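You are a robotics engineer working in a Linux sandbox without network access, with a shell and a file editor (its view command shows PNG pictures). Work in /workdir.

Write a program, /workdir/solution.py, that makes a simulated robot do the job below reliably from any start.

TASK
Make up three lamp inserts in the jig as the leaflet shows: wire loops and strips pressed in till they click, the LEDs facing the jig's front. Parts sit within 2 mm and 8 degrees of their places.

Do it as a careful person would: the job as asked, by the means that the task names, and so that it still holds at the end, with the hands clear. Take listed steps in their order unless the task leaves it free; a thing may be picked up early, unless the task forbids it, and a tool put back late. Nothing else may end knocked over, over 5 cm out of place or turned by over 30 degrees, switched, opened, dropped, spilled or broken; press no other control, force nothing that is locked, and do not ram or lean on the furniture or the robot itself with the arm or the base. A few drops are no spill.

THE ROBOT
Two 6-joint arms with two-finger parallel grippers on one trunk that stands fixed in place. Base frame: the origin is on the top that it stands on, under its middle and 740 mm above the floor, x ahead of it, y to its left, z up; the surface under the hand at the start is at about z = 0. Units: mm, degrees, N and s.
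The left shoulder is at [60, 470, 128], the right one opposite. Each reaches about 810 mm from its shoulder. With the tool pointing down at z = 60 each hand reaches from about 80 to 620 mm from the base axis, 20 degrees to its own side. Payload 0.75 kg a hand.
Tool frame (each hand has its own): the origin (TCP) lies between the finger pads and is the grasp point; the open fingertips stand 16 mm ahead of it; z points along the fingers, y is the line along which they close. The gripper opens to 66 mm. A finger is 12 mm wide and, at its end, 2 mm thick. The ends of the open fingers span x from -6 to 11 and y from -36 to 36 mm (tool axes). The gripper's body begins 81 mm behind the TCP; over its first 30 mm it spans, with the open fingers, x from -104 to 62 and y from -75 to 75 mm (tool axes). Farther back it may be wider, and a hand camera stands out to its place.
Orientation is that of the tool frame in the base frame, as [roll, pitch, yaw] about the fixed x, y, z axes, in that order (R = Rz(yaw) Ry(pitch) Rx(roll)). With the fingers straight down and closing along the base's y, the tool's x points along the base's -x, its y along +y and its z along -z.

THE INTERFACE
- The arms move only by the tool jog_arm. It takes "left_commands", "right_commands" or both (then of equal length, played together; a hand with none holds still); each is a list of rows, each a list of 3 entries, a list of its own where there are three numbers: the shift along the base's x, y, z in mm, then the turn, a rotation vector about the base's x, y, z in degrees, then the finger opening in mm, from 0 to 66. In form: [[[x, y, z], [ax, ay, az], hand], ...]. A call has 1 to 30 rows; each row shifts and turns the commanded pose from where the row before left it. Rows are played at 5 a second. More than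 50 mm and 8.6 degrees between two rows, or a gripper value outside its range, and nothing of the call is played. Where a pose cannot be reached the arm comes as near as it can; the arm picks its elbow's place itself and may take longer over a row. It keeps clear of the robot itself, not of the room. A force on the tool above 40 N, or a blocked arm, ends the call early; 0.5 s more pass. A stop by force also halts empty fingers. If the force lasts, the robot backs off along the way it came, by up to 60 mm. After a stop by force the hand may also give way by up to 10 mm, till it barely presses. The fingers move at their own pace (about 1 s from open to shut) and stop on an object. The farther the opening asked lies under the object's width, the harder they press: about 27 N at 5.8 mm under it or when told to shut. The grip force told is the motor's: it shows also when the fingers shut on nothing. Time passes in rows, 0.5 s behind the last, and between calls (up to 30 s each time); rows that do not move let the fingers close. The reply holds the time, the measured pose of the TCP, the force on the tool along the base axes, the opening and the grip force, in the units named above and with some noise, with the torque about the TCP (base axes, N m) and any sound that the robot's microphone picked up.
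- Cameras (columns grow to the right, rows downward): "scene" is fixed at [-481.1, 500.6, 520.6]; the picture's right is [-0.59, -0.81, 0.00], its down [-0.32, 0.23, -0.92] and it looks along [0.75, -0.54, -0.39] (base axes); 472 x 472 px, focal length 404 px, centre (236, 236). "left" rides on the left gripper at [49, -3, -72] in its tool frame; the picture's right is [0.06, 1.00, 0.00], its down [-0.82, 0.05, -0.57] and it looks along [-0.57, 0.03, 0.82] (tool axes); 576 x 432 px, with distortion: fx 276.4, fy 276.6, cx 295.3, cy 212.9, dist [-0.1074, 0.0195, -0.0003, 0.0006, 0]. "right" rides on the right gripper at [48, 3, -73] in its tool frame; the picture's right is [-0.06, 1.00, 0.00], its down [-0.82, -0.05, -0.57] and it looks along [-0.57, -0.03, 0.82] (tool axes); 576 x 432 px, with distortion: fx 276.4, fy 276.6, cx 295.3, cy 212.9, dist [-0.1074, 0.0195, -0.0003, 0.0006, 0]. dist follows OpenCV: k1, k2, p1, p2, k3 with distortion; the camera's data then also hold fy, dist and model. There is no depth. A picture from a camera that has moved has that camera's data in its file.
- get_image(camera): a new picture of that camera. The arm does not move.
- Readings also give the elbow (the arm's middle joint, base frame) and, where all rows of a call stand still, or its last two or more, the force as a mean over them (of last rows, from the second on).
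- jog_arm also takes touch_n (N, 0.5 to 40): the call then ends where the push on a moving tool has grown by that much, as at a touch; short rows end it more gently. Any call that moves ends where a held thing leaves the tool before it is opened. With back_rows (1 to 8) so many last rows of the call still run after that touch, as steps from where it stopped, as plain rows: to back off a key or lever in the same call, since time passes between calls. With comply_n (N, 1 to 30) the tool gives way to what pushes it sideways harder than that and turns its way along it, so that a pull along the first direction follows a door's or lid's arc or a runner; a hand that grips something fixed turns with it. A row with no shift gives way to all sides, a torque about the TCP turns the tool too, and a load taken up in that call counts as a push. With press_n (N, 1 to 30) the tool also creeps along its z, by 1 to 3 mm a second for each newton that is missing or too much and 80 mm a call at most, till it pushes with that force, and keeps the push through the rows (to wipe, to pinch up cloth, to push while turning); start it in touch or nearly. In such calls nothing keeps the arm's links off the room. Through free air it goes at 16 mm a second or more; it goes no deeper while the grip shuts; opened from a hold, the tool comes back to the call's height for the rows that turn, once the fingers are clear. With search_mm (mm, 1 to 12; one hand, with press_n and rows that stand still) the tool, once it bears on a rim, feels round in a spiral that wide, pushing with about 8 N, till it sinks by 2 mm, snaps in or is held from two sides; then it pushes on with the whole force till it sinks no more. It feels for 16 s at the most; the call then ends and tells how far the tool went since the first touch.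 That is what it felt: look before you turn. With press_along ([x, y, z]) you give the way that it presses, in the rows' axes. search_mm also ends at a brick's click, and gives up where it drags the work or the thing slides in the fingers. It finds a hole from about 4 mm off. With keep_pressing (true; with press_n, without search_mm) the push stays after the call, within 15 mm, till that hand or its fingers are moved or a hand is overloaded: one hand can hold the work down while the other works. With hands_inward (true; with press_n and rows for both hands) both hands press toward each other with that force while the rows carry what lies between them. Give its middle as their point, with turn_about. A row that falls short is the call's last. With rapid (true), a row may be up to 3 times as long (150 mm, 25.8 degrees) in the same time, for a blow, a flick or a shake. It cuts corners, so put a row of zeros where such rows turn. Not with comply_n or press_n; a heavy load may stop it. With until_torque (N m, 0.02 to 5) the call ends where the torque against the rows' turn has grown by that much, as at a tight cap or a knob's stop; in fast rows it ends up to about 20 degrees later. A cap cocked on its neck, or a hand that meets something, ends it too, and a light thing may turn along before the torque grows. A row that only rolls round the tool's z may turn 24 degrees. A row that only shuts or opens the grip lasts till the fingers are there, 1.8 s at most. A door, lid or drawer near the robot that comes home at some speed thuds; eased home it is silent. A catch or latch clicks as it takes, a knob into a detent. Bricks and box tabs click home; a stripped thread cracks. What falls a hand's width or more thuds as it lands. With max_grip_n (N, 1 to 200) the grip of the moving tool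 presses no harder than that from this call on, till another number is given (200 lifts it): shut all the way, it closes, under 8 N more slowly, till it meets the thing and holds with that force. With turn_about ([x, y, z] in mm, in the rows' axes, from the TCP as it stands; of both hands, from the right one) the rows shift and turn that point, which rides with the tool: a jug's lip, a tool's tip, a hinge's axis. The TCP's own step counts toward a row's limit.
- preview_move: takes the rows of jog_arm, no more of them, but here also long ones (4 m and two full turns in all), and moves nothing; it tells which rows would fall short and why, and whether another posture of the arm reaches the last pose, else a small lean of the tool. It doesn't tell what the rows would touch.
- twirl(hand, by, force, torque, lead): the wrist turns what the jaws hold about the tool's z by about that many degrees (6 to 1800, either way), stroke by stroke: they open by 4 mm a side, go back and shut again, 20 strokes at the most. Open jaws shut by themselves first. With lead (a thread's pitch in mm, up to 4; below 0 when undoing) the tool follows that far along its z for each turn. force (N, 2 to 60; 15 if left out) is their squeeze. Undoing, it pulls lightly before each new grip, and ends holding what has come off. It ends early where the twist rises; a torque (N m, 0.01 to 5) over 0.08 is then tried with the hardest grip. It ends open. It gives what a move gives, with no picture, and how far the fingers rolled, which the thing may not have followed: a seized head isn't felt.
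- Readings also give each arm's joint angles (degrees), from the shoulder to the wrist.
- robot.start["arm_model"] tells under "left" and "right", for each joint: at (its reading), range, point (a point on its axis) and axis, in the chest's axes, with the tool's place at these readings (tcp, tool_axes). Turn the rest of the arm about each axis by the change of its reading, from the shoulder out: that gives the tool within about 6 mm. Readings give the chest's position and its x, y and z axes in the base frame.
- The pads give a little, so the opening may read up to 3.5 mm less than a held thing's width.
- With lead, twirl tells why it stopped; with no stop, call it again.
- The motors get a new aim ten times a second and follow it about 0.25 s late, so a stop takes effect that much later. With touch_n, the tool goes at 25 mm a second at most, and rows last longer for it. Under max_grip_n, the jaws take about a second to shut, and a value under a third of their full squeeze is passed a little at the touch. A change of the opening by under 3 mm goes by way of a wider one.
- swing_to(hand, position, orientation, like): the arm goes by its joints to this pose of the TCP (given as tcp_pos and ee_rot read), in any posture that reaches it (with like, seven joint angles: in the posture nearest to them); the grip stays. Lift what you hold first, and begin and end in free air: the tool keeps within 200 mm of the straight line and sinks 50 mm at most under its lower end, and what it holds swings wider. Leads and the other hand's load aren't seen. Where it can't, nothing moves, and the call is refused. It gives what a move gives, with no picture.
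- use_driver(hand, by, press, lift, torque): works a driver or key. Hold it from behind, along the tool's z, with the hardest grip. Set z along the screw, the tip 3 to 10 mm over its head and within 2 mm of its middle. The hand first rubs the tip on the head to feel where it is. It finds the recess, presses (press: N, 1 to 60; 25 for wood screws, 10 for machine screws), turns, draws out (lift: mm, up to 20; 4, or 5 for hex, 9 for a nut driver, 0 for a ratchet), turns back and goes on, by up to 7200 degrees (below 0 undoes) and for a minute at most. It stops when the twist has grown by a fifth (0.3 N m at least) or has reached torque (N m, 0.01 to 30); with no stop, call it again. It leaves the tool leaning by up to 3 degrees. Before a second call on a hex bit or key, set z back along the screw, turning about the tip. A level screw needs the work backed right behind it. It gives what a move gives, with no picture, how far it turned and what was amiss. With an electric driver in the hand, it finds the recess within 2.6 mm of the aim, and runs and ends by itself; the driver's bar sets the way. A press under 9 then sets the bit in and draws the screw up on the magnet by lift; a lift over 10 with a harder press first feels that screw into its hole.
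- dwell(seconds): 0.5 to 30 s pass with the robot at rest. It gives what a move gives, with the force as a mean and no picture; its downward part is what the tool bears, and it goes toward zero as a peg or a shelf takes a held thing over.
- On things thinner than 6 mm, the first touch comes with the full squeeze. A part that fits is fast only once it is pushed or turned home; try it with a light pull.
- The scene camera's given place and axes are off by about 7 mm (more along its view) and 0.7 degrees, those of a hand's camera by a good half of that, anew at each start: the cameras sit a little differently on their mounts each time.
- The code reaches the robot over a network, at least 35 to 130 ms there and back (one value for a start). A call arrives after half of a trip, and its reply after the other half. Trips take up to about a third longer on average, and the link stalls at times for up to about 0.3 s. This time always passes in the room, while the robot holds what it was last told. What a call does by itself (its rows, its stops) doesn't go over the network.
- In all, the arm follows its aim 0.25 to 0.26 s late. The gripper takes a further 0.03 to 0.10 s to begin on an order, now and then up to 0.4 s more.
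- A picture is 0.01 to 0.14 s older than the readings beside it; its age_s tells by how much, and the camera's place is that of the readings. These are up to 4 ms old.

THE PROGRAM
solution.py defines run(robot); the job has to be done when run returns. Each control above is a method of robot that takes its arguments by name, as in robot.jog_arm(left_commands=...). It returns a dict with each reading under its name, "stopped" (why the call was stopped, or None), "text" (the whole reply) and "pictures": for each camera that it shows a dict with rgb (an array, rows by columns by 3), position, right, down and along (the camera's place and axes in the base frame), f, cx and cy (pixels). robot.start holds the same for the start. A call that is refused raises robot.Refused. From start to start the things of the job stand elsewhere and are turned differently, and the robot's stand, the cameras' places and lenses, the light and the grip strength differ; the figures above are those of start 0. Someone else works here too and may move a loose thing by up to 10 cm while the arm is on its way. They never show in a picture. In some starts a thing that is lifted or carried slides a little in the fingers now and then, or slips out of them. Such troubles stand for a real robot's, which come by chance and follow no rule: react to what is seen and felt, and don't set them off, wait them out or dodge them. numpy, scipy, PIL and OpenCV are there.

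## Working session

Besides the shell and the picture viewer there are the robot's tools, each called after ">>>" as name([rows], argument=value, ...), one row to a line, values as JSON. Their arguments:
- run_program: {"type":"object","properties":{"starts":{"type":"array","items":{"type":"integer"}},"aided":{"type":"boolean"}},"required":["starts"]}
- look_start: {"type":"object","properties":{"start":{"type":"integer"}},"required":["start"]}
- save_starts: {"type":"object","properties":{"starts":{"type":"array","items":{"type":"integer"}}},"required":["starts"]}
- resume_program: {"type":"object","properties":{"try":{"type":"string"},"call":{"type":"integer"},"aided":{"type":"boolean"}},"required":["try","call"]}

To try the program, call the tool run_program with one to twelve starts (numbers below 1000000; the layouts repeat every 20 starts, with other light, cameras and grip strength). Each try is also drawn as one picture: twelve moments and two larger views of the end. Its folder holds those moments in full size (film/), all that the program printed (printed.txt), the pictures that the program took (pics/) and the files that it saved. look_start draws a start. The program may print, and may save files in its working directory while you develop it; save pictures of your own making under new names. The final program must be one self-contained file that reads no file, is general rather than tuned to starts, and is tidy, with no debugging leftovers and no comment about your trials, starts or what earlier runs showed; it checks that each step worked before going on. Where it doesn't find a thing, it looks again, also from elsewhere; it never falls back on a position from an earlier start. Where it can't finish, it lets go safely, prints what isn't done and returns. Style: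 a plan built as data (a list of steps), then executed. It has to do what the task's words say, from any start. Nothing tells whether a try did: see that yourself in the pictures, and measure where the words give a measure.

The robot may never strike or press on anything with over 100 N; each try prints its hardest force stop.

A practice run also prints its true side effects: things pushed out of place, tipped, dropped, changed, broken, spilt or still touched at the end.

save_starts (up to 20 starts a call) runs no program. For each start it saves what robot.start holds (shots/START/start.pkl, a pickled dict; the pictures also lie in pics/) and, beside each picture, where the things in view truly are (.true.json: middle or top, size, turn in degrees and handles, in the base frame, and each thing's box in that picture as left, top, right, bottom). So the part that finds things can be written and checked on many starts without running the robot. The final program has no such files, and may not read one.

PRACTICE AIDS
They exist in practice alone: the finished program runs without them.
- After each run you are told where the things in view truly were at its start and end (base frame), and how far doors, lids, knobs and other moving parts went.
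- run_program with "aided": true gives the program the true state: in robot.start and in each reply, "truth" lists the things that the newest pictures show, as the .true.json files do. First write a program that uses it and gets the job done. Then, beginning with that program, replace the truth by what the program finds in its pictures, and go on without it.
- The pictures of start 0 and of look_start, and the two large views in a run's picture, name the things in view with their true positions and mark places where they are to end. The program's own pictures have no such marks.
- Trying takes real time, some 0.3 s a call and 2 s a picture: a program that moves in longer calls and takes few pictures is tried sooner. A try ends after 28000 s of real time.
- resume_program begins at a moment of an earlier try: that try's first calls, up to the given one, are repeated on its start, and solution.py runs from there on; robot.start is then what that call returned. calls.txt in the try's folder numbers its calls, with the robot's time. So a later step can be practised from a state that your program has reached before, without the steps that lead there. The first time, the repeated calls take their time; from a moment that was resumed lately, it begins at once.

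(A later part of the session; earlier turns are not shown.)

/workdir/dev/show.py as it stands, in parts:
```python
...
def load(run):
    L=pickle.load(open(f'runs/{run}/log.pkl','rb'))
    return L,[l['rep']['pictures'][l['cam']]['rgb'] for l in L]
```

```bash
cd /workdir; ls runs/050_start201 runs/050_start201/pics | head -30; grep -n "stopped\|left the tool" runs/050_start201/calls.txt | head; head -c 1500 runs/050_start201/calls.txt
```

```text
runs/050_start201:
calls.txt
film
film.png
pics
printed.txt
solution.py

runs/050_start201/pics:
000_left.json
000_left.png
000_right.json
000_right.png
000_scene.json
000_scene.png
008_left.json
008_left.png
010_left.json
010_left.png
013_left.json
013_left.png
015_left.json
015_left.png
017_right.json
017_right.png
020_right.json
020_right.png
022_right.json
022_right.png
026_left.json
1 0.8 s swing_to
2 2.8 s jog_arm
3 3.6 s swing_to
4 5.3 s jog_arm
5 11.5 s jog_arm
6 11.5 s get_image
7 16.4 s jog_arm
8 16.4 s get_image
9 19.2 s jog_arm
10 19.2 s get_image
11 21.3 s jog_arm
12 21.4 s get_image
13 24.1 s jog_arm
14 24.2 s get_image
15 25.8 s jog_arm
16 25.9 s get_image
17 30.8 s jog_arm
18 30.9 s get_image
19 46.8 s jog_arm
20 46.8 s get_image
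21 48.8 s jog_arm
22 48.9 s get_image
23 50.5 s jog_arm
24 51.7 s jog_arm
25 53.6 s jog_arm
26 59.5 s jog_arm
27 59.5 s get_image
28 62.2 s jog_arm
29 63.2 s jog_arm
30 63.2 s get_image
31 64.6 s jog_arm
32 65.6 s jog_arm
33 66.5 s jog_arm
34 67.5 s jog_arm
35 68.5 s jog_arm
36 69.4 s jog_arm
37 70.4 s jog_arm
38 71.3 s jog_arm
39 72.3 s jog_arm
40 73.2 s jog_arm
41 75.4 s jog_arm
42 75.4 s get_image
43 79.9 s jog_arm
44 79.9 s get_image
45 81.9 s jog_arm
46 81.9 s get_image
47 83.8 s jog_arm
48 84.8 s jog_arm
49 85.9 s jog_arm
50 87.9 s jog_arm
51 91.7 s jog_arm
52 91.7 s get_image
53 94.5 s jog_arm
54 95.5 s jog_arm
55 96.5 s jog_arm
56 96.5 s get_image
57 98.0 s jog_arm
58 98.9 s jog_arm
59 99.9 s jog_arm
60 100.8 s jog_arm
61 101.8 s jog_arm
62 102.8 s jog_arm
63 104.8 s jog_arm
64 104.8 s get_image
65 107.9 s jog_arm
66 107.9 s get_image
67 109.8 s jog_arm
68 109.9 s get_image
69 111.5 s jog_arm
70 112.4 s jog_arm
71 113.4 s jog_arm
72 115.2 s jog_arm
73 122.1 s jog_arm
74 123.4 s jog_arm
75 123.5 s get_image
76 126.8 s jog_arm
77 127.8 s jog_arm
78 127.8 s get_image
79 129.4 s jog_arm
80 130.4 s jog_arm
81 131.3
```

```bash
cd /workdir; cat src/g_arm.py src/f_belief.py
```

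```text
# ---------------------------------------------------------------- moving an arm

SIGNS = {"left": np.array([-1, 1, 1, -1, 1, -1]), "right": np.ones(6)}
SCATTER = np.array([0.1, 0.1, 0.16, 0.1, 0.1, 0.0])
SAG = np.array([0, 0.12, 0.16, 0.19, 0, 0])
STIFFNESS = np.array([0.75, 4.6, 3.96, 0.175, 0.65, 0.18])
MOST_BIAS = np.array([0.5, 0.8, 1.3, 0.7, 0.6, 0.6])
WIDE, TIP = 66.0, np.array([3.65, 0.0, 16.0])
JOINT_SETS = np.array(list(itertools.product((0, 1), repeat=6)))[1:]


class Trouble(Exception):
    """A step didn't go as it should."""


class Cramped(Trouble):
    """There is no room for a move."""


def tool_in(reply, side):
    return pose(reply[side + "_tcp_pos"], Rotation.from_euler("xyz", reply[side + "_ee_rot"], degrees=True).as_matrix())


def joints_in(reply, side):
    """The joint angles that agree best with the told angles and the told pose, which are both rounded."""
    told = np.delete(reply[side + "_joint angles"], 2) * SIGNS[side]
    tool, rough, weights = tool_in(reply, side), forward(side, told), np.repeat([20.0, 15.0], 3)
    effect = jacobian(side, told) * weights[:, None]
    off = np.r_[tool[:3, 3] - rough[:3, 3], turn_of(tool[:3, :3] @ rough[:3, :3].T)] * weights
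    return told + np.linalg.solve(effect.T @ effect + 900 * np.eye(6), effect.T @ off)


class Posture:
    """An arm at one moment. `read` holds the joint angles that the motors tell, `joints` those taken for true."""

    def __init__(self, belief, side, depends, read):
        self.belief, self.side, self.depends = belief, side, depends
        self.note(read)

    def note(self, read):
        self.read, self.levers = read, jacobian(self.side, read)[2]

    def offsets(self, levers):
        constant, sag = self.belief.mean[self.depends].reshape(2, 6)
        return constant + sag * levers

    def as_read(self, joints):
        return joints - self.offsets(jacobian(self.side, joints)[2])

    @property
    def joints(self):
        return self.read + self.offsets(self.levers)

    @property
    def at(self):
        return forward(self.side, self.joints)


class Arm(Posture):
    """One arm. Each joint comes to rest `droop` degrees short of its aim, give or take the `play` of its friction.

    To the list `sounds` it adds 1 for each part that is heard to click in, and -1 for each that pops out.
    The set `adrift` names the arms whose aims aren't known, since a stop of one changes those of both.
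    """

    def __init__(self, robot, belief, sounds, adrift, side):
        super().__init__(belief, side, belief.add([1.2] * 6 + [0, 0.03, 0.04, 0.08, 0.08, 0]), joints_in(robot.start, side))
        self.robot, self.sounds, self.adrift = robot, sounds, adrift
        self.opening, self.bias, self.grasp = WIDE, np.zeros(6), None
        self.take(robot.start)
        self.aim, self.last_look, self.sent = self.read, self.read, None
        mount = inv(tool_in(robot.start, side)) @ View(robot.start["pictures"][side]).read
        self.camera = Frame(belief, mount, (5, 5, 5, 0.4, 0.4, 0.4), self)
        self.pinch = Frame(belief, pose(TIP), np.zeros(6), self)

    @property
    def play(self):
        return np.array([0.28, 0.1 + 0.06 * abs(self.levers[1]), 0.44, 0.15, 0.11, 0.2])

    @property
    def droop(self):
        return self.bias + SAG * self.levers

    def note_droop(self, sense, gain):
        """Learns from the last move, in which each joint went up (1), down (-1) or stayed (0)."""
        lead = self.aim - self.read - self.droop
        lead = lead - np.where(sense == 0, np.clip(lead, -self.play, self.play), sense * self.play)
        self.bias = np.clip(self.bias + gain * lead, -MOST_BIAS, MOST_BIAS)

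    def take(self, reply):
        DEBUG(9, "heard None None", setattr(self, "reply", reply))
        self.note(joints_in(reply, self.side))
        self.width = reply[self.side + "_gripper_width"]
        self.sounds += [-1 if sound == "pop" else 1 for sound in re.findall("snap|click|pop", str(reply.get("heard")))]
        DEBUG(1 if reply.get("heard") or reply["stopped"] else 9, "heard", reply.get("heard"), reply["stopped"])
        if reply["stopped"] or "out of reach" in reply["text"]:
            self.aim = self.read + self.droop
            self.adrift.update(SHOULDER)
            raise Trouble(f"the {self.side} arm was stopped: {reply['stopped'] or 'out of reach'}")

    def call(self, control, **arguments):
        try:
            return getattr(self.robot, control)(**arguments)
        except self.robot.Refused as refusal:
            raise Trouble(f"{control} was refused: {refusal}") from None

    def steady(self):
        """Gives an arm that is adrift its aim anew."""
        if self.side in self.adrift:
            self.adrift.remove(self.side)
            self.sent, tool = forward(self.side, self.read), forward(self.side, self.aim)
            angles = Rotation.from_matrix(tool[:3, :3]).as_euler("xyz", degrees=True)
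            with contextlib.suppress(self.robot.Refused):
                reply = self.robot.swing_to(hand=self.side, position=tool[:3, 3].tolist(), orientation=angles.tolist(),
                                            like=np.insert(self.aim * SIGNS[self.side], 2, 0).tolist())
                self.sent = tool
                self.take(reply)

    def send(self, aims):
        """Plays one row for each of these joint aims. The robot rounds rows, so each makes up for the last one's rounding."""
        self.steady()
        for first in range(0, len(aims), 30):
            part, rows, sent = np.array(aims[first:first + 30]), [], self.sent
            for tool in forward(self.side, part):
                shift, spin = np.round((tool - sent)[:3, 3], 1), np.round(turn_of(tool[:3, :3] @ sent[:3, :3].T), 2)
                sent = pose(sent[:3, 3] + shift, turn(spin) @ sent[:3, :3])
                rows.append([shift.tolist(), spin.tolist(), float(self.opening)])
            reply = self.call("jog_arm", **{self.side + "_commands": rows})
            self.aim, self.sent = part[-1], sent
            self.take(reply)

    def follow(self, path, pace=1.0):
        """Goes along a path of true joint angles that begins where the arm is, starting and ending gently."""
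        path = between(path, 3.0)
        goal = self.as_read(path[-1]) + self.bias + SAG * jacobian(self.side, path[-1])[2]
        shift = np.linspace(self.read + self.droop - path[0], goal - path[-1], len(path))
        play, aims = self.play, [self.aim]
        slack = np.clip(self.aim - self.read - self.droop, -play, play)
        for step, target in zip(np.diff(path, axis=0), (path + shift)[1:]):
            slack = np.clip(slack + 6 * step, -play, play)
            aims.append(target + slack)
        tools = forward(self.side, np.array(aims))
        shifts = np.linalg.norm(np.diff(tools[:, :3, 3], axis=0), axis=1)
        turns = np.linalg.norm(np.diff(tools[:, :3, :3], axis=0), axis=(1, 2)) * np.degrees(1) / np.sqrt(2)
        gone = np.r_[0, np.cumsum(np.maximum(shifts / 44, turns / 8) / pace + 1e-9)]
        speeds = np.ones(2) * 0.35
        while speeds.sum() < gone[-1]:
            count = np.arange(1, len(speeds) + 2)
            speeds = np.minimum(1, 0.35 * np.minimum(count, count[::-1]))
        marks = np.cumsum(speeds) * gone[-1] / speeds.sum()
        aims = np.stack([np.interp(marks, gone, angles) for angles in np.transpose(aims)], 1)
        self.arrive(aims, slack)
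        self.note_droop(np.sign(slack) * (np.abs(path[-1] - path[max(len(path) - 10, 0)]) > 3 * play), 0.5)

    def arrive(self, aims, slack):
        """The robot ignores a very small change of its aim, so the last row is made to roll the tool a little."""
        aims, sense = np.array(aims), 1 if slack[5] >= 0 else -1
        aims[-1, 5] += sense * self.play[5] - slack[5]
        aims[-2, 5] = aims[-1, 5] - sense * max(1.3, sense * (aims[-1, 5] - aims[-2, 5]))
        self.send(aims)

    def glide(self, tool, pace=0.4):
        """Goes straight to a pose of the tool."""
        here = self.at
        shift, spin = tool[:3, 3] - here[:3, 3], turn_of(tool[:3, :3] @ here[:3, :3].T)
        tools = [pose(here[:3, 3] + shift * share, turn(spin * share) @ here[:3, :3]) for share in np.linspace(0, 1, 9)]
        path = inverse(self.side, np.array(tools))
        if in_range(path).min() < min(in_range(path[0]), 0) - 4 or np.abs(np.diff(path, axis=0)).max() > 25:
            raise Trouble(f"the {self.side} arm can't go straight on")
        self.follow(path, pace)

    def error(self, tool, point):
        here = self.at
        return np.r_[apply(tool, point) - apply(here, point), turn_of(tool[:3, :3] @ here[:3, :3].T)]

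    def advance(self, steps, free=True):
        """Turns the joints by small angles. Those that are to stay are aimed at the middle of their play."""
        before, slack = self.read, np.sign(steps) * self.play
        aim = self.read + self.droop + steps + slack
        self.arrive([(self.aim + aim) / 2, aim], slack)
        if free:
            self.note_droop(np.sign(self.read - before) * (np.abs(self.read - before) > 0.08), 0.3)
        DEBUG(2, "      dq", steps, "got", self.read - before, "bias", self.bias)

    def steps_for(self, move, point, tolerance):
        """Joint turns for a small move of a point of the tool. Each joint that turns adds scatter, so few do."""
        effect = jacobian(self.side, self.joints, point) / tolerance[:, None]
        wanted, effects = move / tolerance, effect * JOINT_SETS[:, None]
        steps = np.linalg.solve(effects.transpose(0, 2, 1) @ effects + 0.05 * np.eye(6), (wanted @ effects)[..., None])[..., 0]
        scatter = SCATTER * JOINT_SETS * np.linalg.norm(effect, axis=0)
        return steps[np.argmin(np.square(steps @ effect.T - wanted).sum(1) + 0.6 * np.square(scatter).sum(1))]

    def shoulder_turn(self, joints, point, height):
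        """The turn of the shoulder alone that raises a point of the tool by that much."""
        return np.eye(6)[1] * height / jacobian(self.side, joints, point)[2, 1]

    def settle(self, tool, point, tolerance, tries=8):
        """Brings a point of the tool to where it is in that pose, unless something is in the way."""
        if norm(self.error(tool, point)[:3]) > 12:
            self.glide(tool, 0.3)
        bias, gaps = self.bias, []
        while np.abs((off := self.error(tool, point)) / tolerance).max() > 1 and len(gaps) < tries:
            DEBUG(2, "    step", off)
            gaps.append(norm(off[:3]))
            if len(gaps) > 3 and min(gaps[-4:]) > max(3.5, 0.75 * gaps[-4]):
                self.bias = bias
                raise Trouble(f"something is in the {self.side} hand's way")
            self.advance(self.steps_for(off, point, tolerance))
        DEBUG(2, "   settled", off, len(gaps))

    def push(self, steps, force, point):
        """Turns the joints by small angles and has a point of the tool push with about that force beyond."""
        bearing = np.degrees(force @ jacobian(self.side, self.joints, point)[:3]) / 1000 / STIFFNESS
        slack = np.sign(steps) * self.play
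        aim = self.read + self.droop + steps + slack + bearing
        self.arrive([(self.aim + aim) / 2, aim], slack)

    def set_opening(self, opening):
        self.opening = opening
        self.send([self.aim])

    def photo(self):
        self.steady()
        return Photo(self, self.call("get_image", camera=self.side)["pictures"][self.side])


class Photo(View):
    """A view from the camera of an arm at rest. Its pose follows what is learnt about the arm later on."""

    def __init__(self, arm, shot):
        super().__init__(shot)
        self.arm, self.width, self.inside = arm, arm.width, self.usable
        self.posture, self.depends = Posture(arm.belief, arm.side, arm.depends, arm.read), arm.camera.depends
        self.hide()

    @property
    def at(self):
        return self.posture.at @ self.arm.camera.local

    def hide(self, bodies=()):
        """Leaves out the pixels that the hand's own fingers cover, and those of these (shape, pose) pairs."""
        self.usable, camera = self.inside, inv(self.at)
        for shape, at, margin in [(finger_shape(self.width), self.posture.at, 3), *((*body, 5) for body in bodies)]:
            hidden = rasterise(apply(camera @ at, shape.quads), self.f, self.centre, *self.size)[0] >= 0
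            self.usable = self.usable & (cv2.dilate(hidden.astype(np.uint8), np.ones((margin, margin), np.uint8)) == 0)

    @cached_property
    def features(self):
        """Maps of how much bluer than the table a pixel is, and whether it is pale or of the table's colour."""
        logs = np.log(np.maximum(cv2.GaussianBlur(self.image, (0, 0), 1.0), 0.02))
        sample = logs[::4, ::4][self.usable[::4, ::4]]
        tint = sample[:, 2] - sample[:, 0]
        red, green, blue = np.moveaxis(logs - np.median(sample[tint <= np.percentile(tint, 25)], 0), -1, 0)
        tint = blue - red

        def ramp(values, none, full):
            return np.clip((values - none) / (full - none), 0, 1)

        maps = {"blue": ramp(tint, 0, 0.6), "wood": ramp(tint, 0.18, 0.1) * ramp(red, -0.6, -0.45),
                "pale": ramp(tint, 0.08, 0.24) * ramp(green - (red + blue) / 2, -0.13, -0.07) * ramp(blue, 0.05, 0.3)}
        return {name: np.where(self.usable, values, np.nan).astype(np.float32) for name, values in maps.items()}


# ---------------------------------------------------------------- what is known of the arms and the things

class Belief:
    """A Kalman filter over corrections to the joint readings, the cameras' mounts and the poses of things."""

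    def __init__(self):
        self.mean, self.doubt = np.zeros(0), np.zeros((0, 0))

    def add(self, sigmas):
        count = len(sigmas)
        self.mean, self.doubt = np.pad(self.mean, (0, count)), np.pad(self.doubt, (0, count))
        index = np.arange(len(self.mean) - count, len(self.mean))
        self.loosen(index, sigmas)
        return index

    def loosen(self, index, sigmas):
        self.doubt[index, index] += np.square(sigmas)

    def relation(self, first, second):
        """The pose of the second frame in the first, and how it changes with each correction."""
        at, slopes = inv(first.at) @ second.at, np.zeros((6, len(self.mean)))
        for n in np.setxor1d(first.depends, second.depends):
            self.mean[n] += 0.01
            slopes[:, n] = twist_of(inv(at) @ inv(first.at) @ second.at) / 0.01
            self.mean[n] -= 0.01
        return at, slopes

    def expect(self, first, second):
        """The pose of the second frame in the first, and its covariance."""
        at, slopes = self.relation(first, second)
        return at, slopes @ self.doubt @ slopes.T

    def learn(self, first, second, measured, noise, gate=45.0):
        """Takes in a measured pose of the second frame in the first, unless it is too much of a surprise."""
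        before = self.mean.copy()
        for _ in range(3):
            at, slopes = self.relation(first, second)
            surprise = twist_of(inv(at) @ measured) + slopes @ (self.mean - before)
            weight = np.linalg.inv(slopes @ self.doubt @ slopes.T + noise)
            gain = self.doubt @ slopes.T @ weight
            self.mean = before + gain @ surprise
        if surprise @ weight @ surprise > gate:
            self.mean = before
            return False
        self.doubt = self.doubt - gain @ slopes @ self.doubt
        self.doubt = (self.doubt + self.doubt.T) / 2
        return True


class Frame:
    """An uncertain pose in the frame of a parent, or in the base frame."""

    def __init__(self, belief, local, sigmas, parent=None):
        self.belief = belief
        self.put(local, sigmas, parent)

    def put(self, local, sigmas, parent=None):
        self.nominal, self.index, self.parent = local, self.belief.add(sigmas), parent

    @property
    def local(self):
        return self.nominal @ nudge(self.belief.mean[self.index])

    @property
    def at(self):
        return self.local if self.parent is None else self.parent.at @ self.local

    @property
    def depends(self):
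        return self.index if self.parent is None else np.r_[self.parent.depends, self.index]
```

```bash
cd /workdir; sed -n 76,110p runs/050_start201/calls.txt | tr '\n' ';'; echo; ls runs/050_start201/pics | grep png | tr '\n' ' '; echo; echo; awk '{print}' runs/050_start200/calls.txt | sed -n 255,524p | tr '\n' ';' | sed 's/ s jog_arm//g; s/ s get_image/ IMG/g'
```

```text
76 126.8 s jog_arm;77 127.8 s jog_arm;78 127.8 s get_image;79 129.4 s jog_arm;80 130.4 s jog_arm;81 131.3 s jog_arm;82 132.3 s jog_arm;83 133.2 s jog_arm;84 134.2 s jog_arm;85 135.4 s jog_arm;86 136.3 s jog_arm;87 138.5 s jog_arm;88 138.5 s get_image;89 145.0 s jog_arm;90 145.1 s get_image;91 147.2 s jog_arm;92 147.3 s get_image;93 149.0 s jog_arm;94 149.9 s jog_arm;95 150.9 s jog_arm;96 152.6 s jog_arm;97 154.0 s jog_arm;98 154.8 s swing_to;99 155.6 s swing_to;100 156.9 s jog_arm;101 156.9 s get_image;102 158.7 s jog_arm;103 158.7 s get_image;104 160.5 s jog_arm;105 161.4 s jog_arm;106 162.4 s jog_arm;107 164.1 s jog_arm;108 170.4 s jog_arm;109 174.8 s jog_arm;110 174.8 s get_image;
000_left.png 000_right.png 000_scene.png 008_left.png 010_left.png 013_left.png 015_left.png 017_right.png 020_right.png 022_right.png 026_left.png 028_left.png 035_left.png 038_left.png 053_left.png 055_left.png 058_left.png 065_left.png 070_left.png 079_left.png 082_left.png 084_left.png 093_left.png 096_left.png 108_left.png 111_right.png 113_right.png 123_right.png 125_right.png 134_right.png 135_left.png 138_right.png 139_left.png 147_right.png 148_left.png 150_right.png 153_right.png 161_right.png 162_left.png 166_right.png 167_left.png 177_right.png 178_left.png 180_right.png 183_right.png 196_right.png 197_left.png 200_right.png 201_left.png 209_right.png 210_left.png 212_right.png 215_right.png 223_right.png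 224_left.png 227_right.png 228_left.png 238_right.png 239_left.png 241_right.png 243_right.png 250_right.png 251_left.png 254_right.png 255_left.png 264_right.png 265_left.png 268_left.png 270_left.png 272_left.png 280_left.png 281_right.png 284_left.png 285_right.png 299_left.png 300_right.png 302_left.png 304_left.png 306_left.png 315_left.png 316_right.png 319_left.png 320_right.png 331_left.png 332_right.png 335_left.png 337_left.png 339_left.png 350_left.png 351_right.png 354_left.png 355_right.png 374_left.png 375_right.png 

255 336.5;256 337.6;257 338.6;258 339.6;259 340.6;260 341.7;261 342.7;262 343.8;263 345.8;264 346.0 IMG;265 346.8 IMG;266 351.2;267 351.4 IMG;268 353.3;269 353.4 IMG;270 355.1;271 356.2;272 358.2;273 359.5;274 363.9;275 364.1 IMG;276 365.3 IMG;277 367.4;278 368.5;279 368.6 IMG;280 369.2 IMG;281 370.6;282 371.6;283 372.6;284 373.6;285 374.7;286 375.8;287 376.8;288 377.8;289 378.8;290 380.9;291 381.0 IMG;292 381.9 IMG;293 386.0;294 386.1 IMG;295 388.1;296 388.2 IMG;297 389.9;298 391.0;299 393.0;300 394.9;301 398.6;302 398.7 IMG;303 399.9 IMG;304 402.5;305 403.5;306 403.7 IMG;307 404.3 IMG;308 405.7;309 406.7;310 407.7;311 408.8;312 409.8;313 410.8;314 411.9;315 412.9;316 413.9;317 415.0;318 416.0;319 417.0;320 418.1;321 420.3;322 420.4 IMG;323 421.3 IMG;324 425.4;325 425.6 IMG;326 427.4;327 427.5 IMG;328 429.0;329 430.0;330 431.0;331 432.9;332 434.1;333 438.5;334 438.6 IMG;335 439.8 IMG;336 442.1;337 443.1;338 443.2 IMG;339 443.9 IMG;340 445.2;341 446.3;342 447.3;343 448.4;344 449.7;345 452.1;346 452.2 IMG;347 452.9 IMG;348 456.9;349 457.0 IMG;350 458.8;351 459.0 IMG;352 460.6;353 461.7;354 463.1;355 465.0;356 467.2;357 470.9;358 471.0 IMG;359 472.4 IMG;360 474.7;361 475.7;362 476.8;363 478.0;364 478.1 IMG;365 478.8 IMG;366 480.2;367 481.2;368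 482.2;369 483.2;370 484.3;371 485.3;372 487.4;373 487.5 IMG;374 488.4 IMG;375 492.5;376 492.6 IMG;377 494.5;378 494.6 IMG;379 496.3;380 497.3;381 499.4;382 501.0;383 504.8;384 505.0 IMG;385 506.6 IMG;386 509.2;387 510.2;388 510.4 IMG;389 511.0 IMG;390 512.3;391 513.3;392 514.3;393 515.4;394 516.5;395 517.5;396 518.5;397 519.6;398 520.6;399 521.6;400 522.6;401 523.7;402 524.7;403 526.7;404 526.8 IMG;405 527.7 IMG;406 535.9;407 536.9;408 537.0 IMG;409 540.9;410 541.1 IMG;411 543.3;412 543.4 IMG;413 545.6;414 546.6;415 547.6;416 548.6;417 549.7;418 551.9;419 555.6;420 562.0;421 562.1 IMG;422 562.6 IMG;423 564.3 IMG;424 564.9 IMG;425 568.6;426 569.9;427 570.9;428 571.9;429 573.0;430 576.2;431 578.0;432 578.2 IMG;433 581.0;434 581.2 IMG;435 588.3;436 588.4 IMG;437 597.0;438 598.8;439 598.9 IMG;440 599.7 IMG;441 603.4;442 604.6;443 604.7 IMG;444 605.2 IMG;445 606.7;446 607.7;447 608.9;448 610.0;449 611.0;450 612.1;451 613.2;452 614.2;453 615.3;454 616.4;455 618.4;456 618.5 IMG;457 619.2 IMG;458 623.6;459 623.7 IMG;460 627.1;461 627.2 IMG;462 629.2;463 629.4 IMG;464 632.2;465 633.3;466 635.5;467 637.5;468 643.6;469 643.8 IMG;470 645.2 IMG;471 648.4;472 649.5;473 649.6 IMG;474 650.6 IMG;475 652.0;476 653.0;477 654.0;478 655.0;479 656.0;480 657.1;481 658.1;482 659.1;483 661.3;484 661.4 IMG;485 662.1 IMG;486 666.1;487 666.2 IMG;488 669.7;489 669.8 IMG;490 672.0;491 672.1 IMG;492 673.9;493 675.0;494 676.0;495 677.0;496 679.0;497 680.8;498 682.8;499 682.9 IMG;500 684.7 IMG;501 687.8;502 688.8;503 689.8;504 690.9;505 691.9;506 692.0 IMG;507 692.8 IMG;508 694.2;509 695.2;510 696.2;511 697.4;512 698.4;513 699.5;514 700.5;515 701.5;516 702.6;517 703.6;518 704.7;519 705.7;520 707.7;521 707.9 IMG;522 708.3 IMG;523 713.1;524 718.2;
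```

View /workdir/runs/050_start200/film.png

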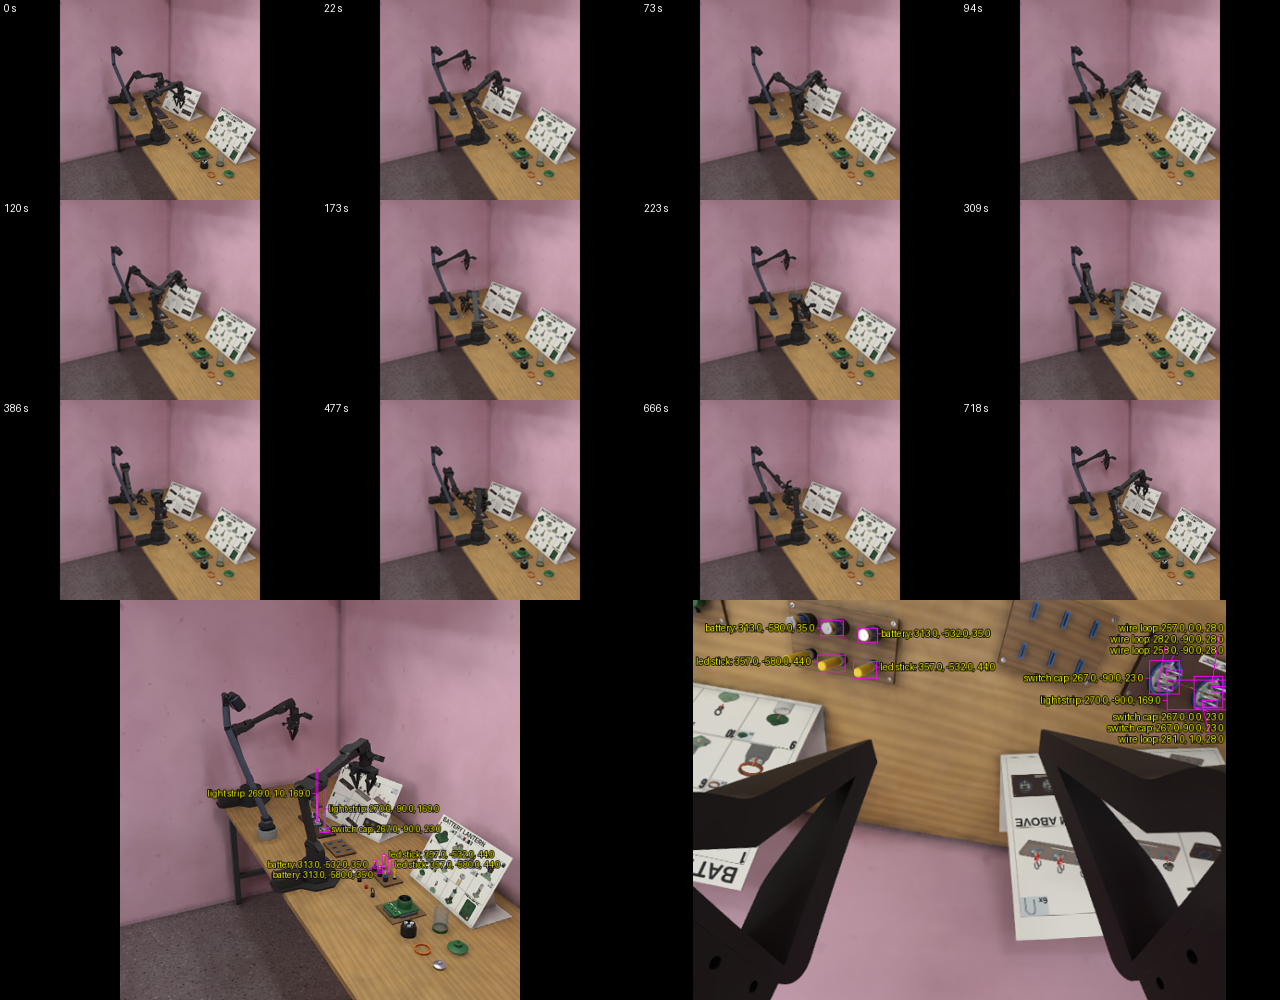

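```bash
cd /workdir; ls runs/050_start200/pics | grep png | tail -42 | tr '\n' ' '; cat > dev/sheet.py <<'E'
import sys, glob, cv2, numpy as np, os
run, a, b = sys.argv[1], int(sys.argv[2]), int(sys.argv[3])
fs = [f for f in sorted(glob.glob(f'/workdir/runs/{run}/pics/*.png')) if a <= int(os.path.basename(f)[:3]) <= b]
ims = []
for f in fs:
    im = cv2.resize(cv2.imread(f), (432, 324)); cv2.putText(im, os.path.basename(f), (4, 16), 0, 0.55, (0, 255, 255), 1); ims.append(im)
while len(ims) % 3: ims.append(np.zeros_like(ims[0]))
cv2.imwrite('/workdir/view/a.png', np.vstack([np.hstack(ims[i:i + 3]) for i in range(0, len(ims), 3)]))
E

```

```text
418_right.png 420_right.png 427_right.png 428_left.png 431_right.png 432_left.png 447_right.png 448_left.png 452_left.png 454_left.png 456_left.png 465_left.png 466_right.png 467_left.png 469_right.png 477_right.png 479_right.png 481_right.png 485_left.png 486_right.png 489_left.png 490_right.png 502_left.png 503_right.png 505_left.png 507_left.png 510_left.png 516_left.png 517_right.png 520_left.png 521_right.png 531_left.png 532_right.png 535_left.png 537_left.png 539_left.png 547_left.png 548_right.png 554_left.png 555_right.png 570_left.png 571_right.png 
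```

```bash
cd /workdir; python3 dev/sheet.py 050_start200 456 490
```

```text
(no output)
```

View /workdir/view/a.png

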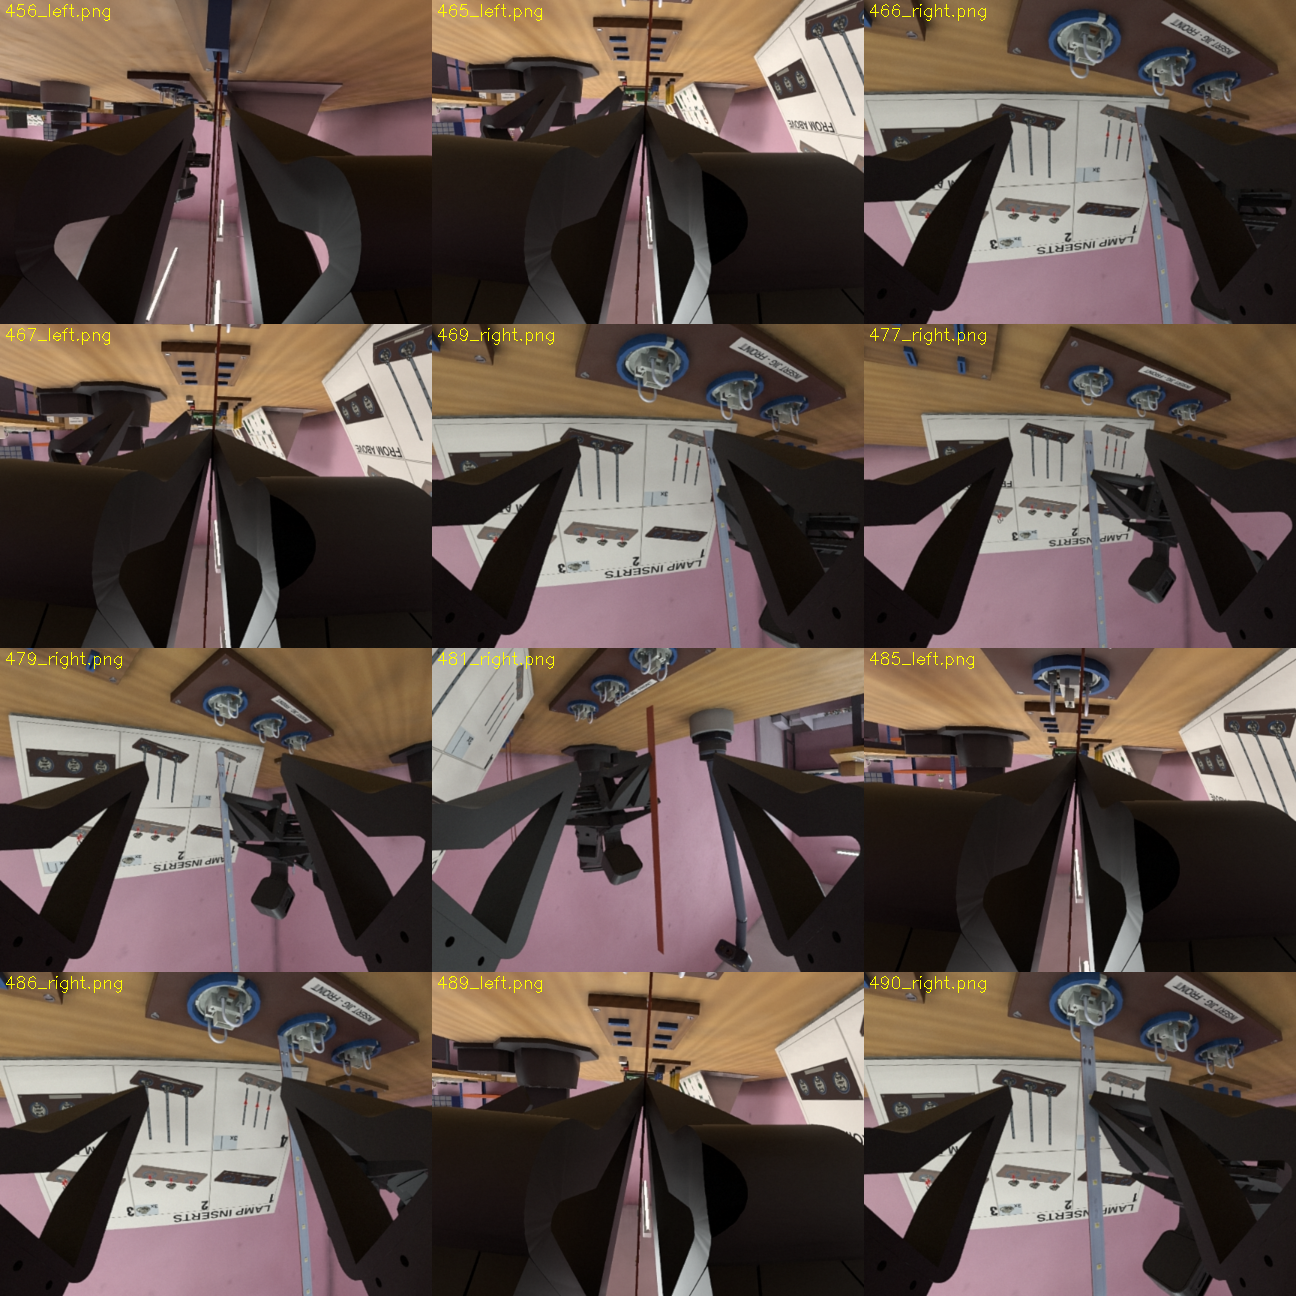

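```bash
cd /workdir; python3 - <<'E'
import json,numpy as np
np.set_printoptions(precision=2,suppress=True)
for n in '456_left 465_left 467_left 485_left 489_left 502_left 516_left 520_left 547_left 466_right 469_right 477_right 486_right 490_right'.split():
    j=json.load(open(f'runs/050_start200/pics/{n}.json'))
    print(n, {k:(np.array(v) if isinstance(v,list) else v) for k,v in j.items() if k in('position','along','right')})
E
cat src/d_kinematics.py src/e_room.py
```

```text
456_left {'position': array([366.4, 461.3,  69.2]), 'right': array([ 1.  , -0.02, -0.07]), 'along': array([-0.  , -0.99,  0.16])}
465_left {'position': array([263.5,  66.1, 106.8]), 'right': array([ 1.  ,  0.07, -0.02]), 'along': array([ 0.08, -0.98,  0.2 ])}
467_left {'position': array([263.3,  66.4, 106.3]), 'right': array([ 1.  ,  0.07, -0.02]), 'along': array([ 0.08, -0.98,  0.2 ])}
485_left {'position': array([264.2,  74.7,  71.5]), 'right': array([ 1.  ,  0.08, -0.04]), 'along': array([ 0.09, -0.98,  0.18])}
489_left {'position': array([261.3,   9.4,  86.9]), 'right': array([ 1.  ,  0.07, -0.07]), 'along': array([ 0.08, -0.98,  0.15])}
502_left {'position': array([263.2,  40.8,  95.5]), 'right': array([ 1.  ,  0.05, -0.02]), 'along': array([ 0.06, -0.99,  0.13])}
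516_left {'position': array([258.1, 156.2, 106.3]), 'right': array([ 1.  ,  0.09, -0.02]), 'along': array([ 0.09, -0.99,  0.12])}
520_left {'position': array([262.2,  99. ,  90.9]), 'right': array([ 0.99,  0.09, -0.05]), 'along': array([ 0.09, -0.99,  0.05])}
547_left {'position': array([261.7, 247. , 116.9]), 'right': array([ 1.  ,  0.06, -0.01]), 'along': array([ 0.06, -0.99,  0.11])}
466_right {'position': array([ 130.4, -165.6,  110.8]), 'right': array([-0.47,  0.87,  0.12]), 'along': array([ 0.86,  0.49, -0.14])}
469_right {'position': array([ 130.3, -165.8,  110.7]), 'right': array([-0.47,  0.87,  0.12]), 'along': array([ 0.86,  0.49, -0.14])}
477_right {'position': array([  53.1, -215.3,  150.2]), 'right': array([-0.47,  0.87,  0.11]), 'along': array([ 0.86,  0.49, -0.15])}
486_right {'position': array([ 132.6, -165.4,  112.7]), 'right': array([-0.47,  0.88,  0.11]), 'along': array([ 0.87,  0.48, -0.13])}
490_right {'position': array([ 132.2, -164.6,  113.6]), 'right': array([-0.47,  0.88,  0.11]), 'along': array([ 0.87,  0.48, -0.13])}


# ---------------------------------------------------------------- the arms' geometry

SHOULDER = {"left": np.array([60.0, 470.0, 128.0]), "right": np.array([60.0, -470.0, 128.0])}
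ELBOW, FOREARM, HAND = np.array([59.55, 0.0, 300.0]), 300.0, 199.74
LOWEST, HIGHEST = np.array([-150, -95, 24, -165, 12, -168.0]), np.array([150, 66, 168, 165, 122, 168.0])


def about(axis, degrees):
    """Turns about one axis (0, 1 or 2) by an array of angles."""
    angle, first, second = np.radians(degrees), (axis + 1) % 3, (axis + 2) % 3
    result = np.zeros(np.shape(angle) + (4, 4))
    result[..., axis, axis] = result[..., 3, 3] = 1
    result[..., first, first] = result[..., second, second] = np.cos(angle)
    result[..., second, first], result[..., first, second] = np.sin(angle), -np.sin(angle)
    return result


def links(side, joints):
    """The frames of the six links, the last one at the TCP, for one posture or an array of them."""
    frame, frames = pose(SHOULDER[side]), []
    for n, (step, axis) in enumerate(zip((0 * Z, 0 * Z, ELBOW, FOREARM * Z, 0 * Z, HAND * Z), (2, 1, 1, 2, 1, 2))):
        frame = frame @ pose(step) @ about(axis, np.asarray(joints)[..., n])
        frames.append(frame)
    return frames


def forward(side, joints):
    return links(side, joints)[-1]


def inverse(side, tool):
    """The joint angles, elbow up and wrist bent down, for one tool pose or an array of them."""
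    wrist = tool[..., :3, 3] - HAND * tool[..., :3, 2] - SHOULDER[side]
    upper, crook = norm(ELBOW), np.arctan2(ELBOW[0], ELBOW[2])
    bend = np.arccos(np.clip((np.square(wrist).sum(-1) - upper ** 2 - FOREARM ** 2) / (2 * upper * FOREARM), -1, 1))
    lift = np.arctan2(np.hypot(wrist[..., 0], wrist[..., 1]), wrist[..., 2])
    lift = lift - np.arctan2(FOREARM * np.sin(bend), upper + FOREARM * np.cos(bend))
    arm = np.degrees([np.arctan2(wrist[..., 1], wrist[..., 0]), lift - crook, bend + crook])
    rest = np.swapaxes(about(2, arm[0]) @ about(1, arm[1] + arm[2]), -1, -2)[..., :3, :3] @ tool[..., :3, :3]
    hand = np.degrees([np.arctan2(rest[..., 1, 2], rest[..., 0, 2]), np.arccos(np.clip(rest[..., 2, 2], -1, 1)),
                       np.arctan2(rest[..., 2, 1], -rest[..., 2, 0])])
    return np.moveaxis(np.concatenate([arm, hand]), 0, -1)


def jacobian(side, joints, point=(0, 0, 0)):
    """The shift (mm) and turn (degrees) of a point of the tool, along the base's axes, for one degree of each joint."""
    frames = links(side, joints)
    axes = np.array([frame[:3, axis] for frame, axis in zip(frames, (2, 1, 1, 2, 1, 2))])
    levers = apply(frames[-1], point) - np.array([frame[:3, 3] for frame in frames])
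    return np.hstack([np.radians(np.cross(axes, levers)), axes]).T


def in_range(joints):
    """How far, in degrees, the joints are from the ends of the range that plans may use."""
    return np.minimum(joints - LOWEST, HIGHEST - joints).min(-1)


# ---------------------------------------------------------------- room to move

def box(x0, x1, y0, y1, z0, z1):
    """A box is the pose of its middle, with its half sizes in the last row."""
    result = pose(((x0 + x1) / 2, (y0 + y1) / 2, (z0 + z1) / 2))
    result[3, :3] = (x1 - x0) / 2, (y1 - y0) / 2, (z1 - z0) / 2
    return result


def placed(at, boxes):
    """Boxes as they stand when their frame is at that pose, or at each of an array of poses."""
    boxes = np.reshape(boxes, (-1, 4, 4))
    frames = boxes.copy()
    frames[:, 3, :3] = 0
    result = at[..., None, :, :] @ frames
    result[..., 3, :3] = boxes[:, 3, :3]
    return result


def gaps(first, second):
    """The widest gap along any separating axis between each box of one array and its partner in the other."""
    back = np.swapaxes(first[:, :3, :3], 1, 2)
    r, t = back @ second[:, :3, :3], back @ (second[:, :3, 3:] - first[:, :3, 3:])
    size, a, b = np.abs(r), first[:, 3, :3, None], second[:, 3:, :3]
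    faces = np.maximum((np.abs(t) - a - (size * b).sum(2, keepdims=True)).max((1, 2)),
                       (np.abs((r * t).sum(1)) - b[:, 0] - (size * a).sum(1)).max(1))
    i, j = [1, 2, 0], [2, 0, 1]
    edges = (np.abs(t[:, j] * r[:, i] - t[:, i] * r[:, j]) - a[:, i] * size[:, j] - a[:, j] * size[:, i]
             - b[..., i] * size[..., j] - b[..., j] * size[..., i])
    sines = np.sqrt(np.maximum(1 - r * r, 1e-4))
    return np.maximum(faces, np.where(sines > 0.05, edges / sines, -np.inf).max((1, 2)))


def nearest(first, second, limit):
    """The least gap, up to a limit, between two sets of boxes, for each of several scenes."""
    def span(boxes):
        return (np.abs(boxes[..., :3, :3]) * boxes[..., 3:, :3]).sum(-1)

    apart = np.abs(first[:, :, None, :3, 3] - second[:, None, :, :3, 3]) - span(first)[:, :, None] - span(second)[:, None]
    scene, one, other = np.nonzero(apart.max(-1) < limit)
    result = np.full(len(first), float(limit))
    np.minimum.at(result, scene, gaps(first[scene, one], second[scene % len(second), other]))
    return result


def hand_boxes(opening):
    half = opening / 2
    return [box(-24, 24, -40, 40, -130, -100), box(-28, 28, -75, 75, -102, -78), box(-106, -24, -26, 26, -142, -78),
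            box(24, 64, -14, 14, -100, -60), box(-22, 30, -half - 24, half + 24, -78, -45),
            box(-17, 20, -half - 18, half + 18, -45, -22), box(-12, 15, -half - 12, half + 12, -22, -4),
            box(-6, 10, -half - 6, half + 6, -4, 8)]


ARM_BOXES = {1: [box(-22, 22, -24, 24, 110, 270), box(-22, 88, -50, 50, 262, 326)],
             2: [box(-24, 24, -50, 50, -25, 60), box(-16, 16, -24, 24, 60, 150), box(-19, 19, -42, 42, 150, 200)],
             3: [box(-22, 22, -38, 38, -100, 20)],
             4: [box(-36, 24, -32, 32, 0, 70)]}
ROBOT_BOXES = np.concatenate(
    [[box(-48, 48, -48, 48, 0, 70)], placed(pose((0, 0, 95), turn(Y * -18.5)), box(-30, 30, -30, 30, -40, 900))]
    + [placed(flat(x, y, 0, yaw), [box(-113, 113, -47, 47, 0, 80), box(-68, 68, -30, 30, 0, 90), box(-48, 48, -25, 25, 0, 175)])
       for x, y, _ in SHOULDER.values() for yaw in (0, 45, 90, 135)]
    + [placed(flat(x, y), box(-300, -90, -80, 80, 0, 75)) for x, y, _ in SHOULDER.values()])
SWEEP = np.array([9.0, 9.0, 8.0, 5.0, 6.0, 4.0])


def between(path, step=12.0):
    """Postures along a path of joint angles, so close that no point of the arm goes much over a step between two."""
    path = np.asarray(path, float)
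    gone = np.r_[0, np.cumsum(np.linalg.norm(np.diff(path, axis=0) * SWEEP, axis=1) + 1e-9)]
    marks = np.union1d(gone, np.arange(0, gone[-1], step))
    return np.stack([np.interp(marks, gone, angles) for angles in path.T], 1)


class Room:
    """The obstacles to one arm, whose hand and load take up the given boxes."""
    AMPLE = 30.0

    def __init__(self, side, obstacles, hand):
        self.side, self.obstacles, self.hand = side, np.asarray(obstacles)[None], hand

    def clearance(self, postures):
        """The least gap in each posture; below zero where the arm collides or a joint leaves its range."""
        postures = np.reshape(postures, (-1, 6))
        frames = links(self.side, postures)
        arm = np.concatenate([placed(frames[n], boxes) for n, boxes in ARM_BOXES.items()], 1)
        hand = placed(frames[5], self.hand)
        room = nearest(np.concatenate([arm, hand], 1), self.obstacles, self.AMPLE)
        own = nearest(hand[:, 1:], arm[:, :-1], 15.0) * self.AMPLE / 15.0
        margin = in_range(postures)
        return np.minimum(np.minimum(room, own), np.where(margin < 0, 4 * margin, self.AMPLE))

    def route(self, start, goal):
        """A path of postures with as much clearance as can be found, or None."""
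        ends, chance = np.array([start, goal]), np.random.default_rng(0)
        at_ends = self.clearance(ends)
        for wanted, gain, tries in ((24, 0.12, 150), (14, 0.04, 400), (7, 0.0, 1500)):
            def free(postures):
                away = np.linalg.norm((postures[:, None] - ends) * SWEEP, axis=2)
                needed = at_ends - 2 + np.maximum(gain * away, np.minimum(0.15 * away, 6 - at_ends))
                return self.clearance(postures) >= np.minimum(needed.min(1), wanted)

            path = grow(start, goal, free, chance, tries)
            if path is not None:
                return shorten(path, free, chance)
        return None


def grow(start, goal, free, chance, tries):
    """Grows a random tree from each end until they meet."""
    def extend(tree, target, reach):
        postures, parents = tree
        nearest_one = int(np.argmin(np.linalg.norm((np.array(postures) - target) * SWEEP, axis=1)))
        line = between([postures[nearest_one], target])[1:]
        good = int(np.cumprod(free(line[:reach])).sum())
        if good:
            postures.append(line[good - 1])
            parents.append(nearest_one)
        return good == len(line), good > 0

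    def back(tree):
        node, path = len(tree[0]) - 1, []
        while node >= 0:
            path.append(tree[0][node])
            node = tree[1][node]
        return path

    if free(between([start, goal])).all():
        return [start, goal]
    trees = [([start], [-1]), ([goal], [-1])]
    for attempt in range(tries):
        mine, other = trees[attempt % 2], trees[1 - attempt % 2]
        middle = mine[0][chance.integers(len(mine[0]))] if attempt % 4 < 2 else start + (goal - start) * chance.random()
        target = np.clip(middle + chance.normal(size=6) * (20, 25, 25, 25, 25, 35), LOWEST, HIGHEST)
        if extend(mine, target, 20)[1] and extend(other, mine[0][-1], None)[0]:
            return back(trees[0])[::-1] + back(trees[1])[1:]
    return None


def shorten(path, free, chance):
    """Cuts corners of a path, in all joints or in some."""
    for attempt in range(60):
        path = between(path, 60.0)
        first, last = np.sort(chance.choice(len(path), 2, replace=False))
        part = path[first:last + 1]
        line = np.linspace(part[0], part[-1], len(part))
        cut = line[[0, -1]] if attempt % 2 else np.where(chance.random(6) < 0.5, line, part)
        if free(between(cut)).all():
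            path = np.concatenate([path[:first], cut, path[last + 1:]])
        bends = np.linalg.norm(np.diff(np.diff(path, axis=0) / (1e-9 + np.linalg.norm(
            np.diff(path, axis=0), axis=1, keepdims=True)), axis=0), axis=1)
        path = path[np.r_[True, bends > 1e-3, True]]
    return path
```

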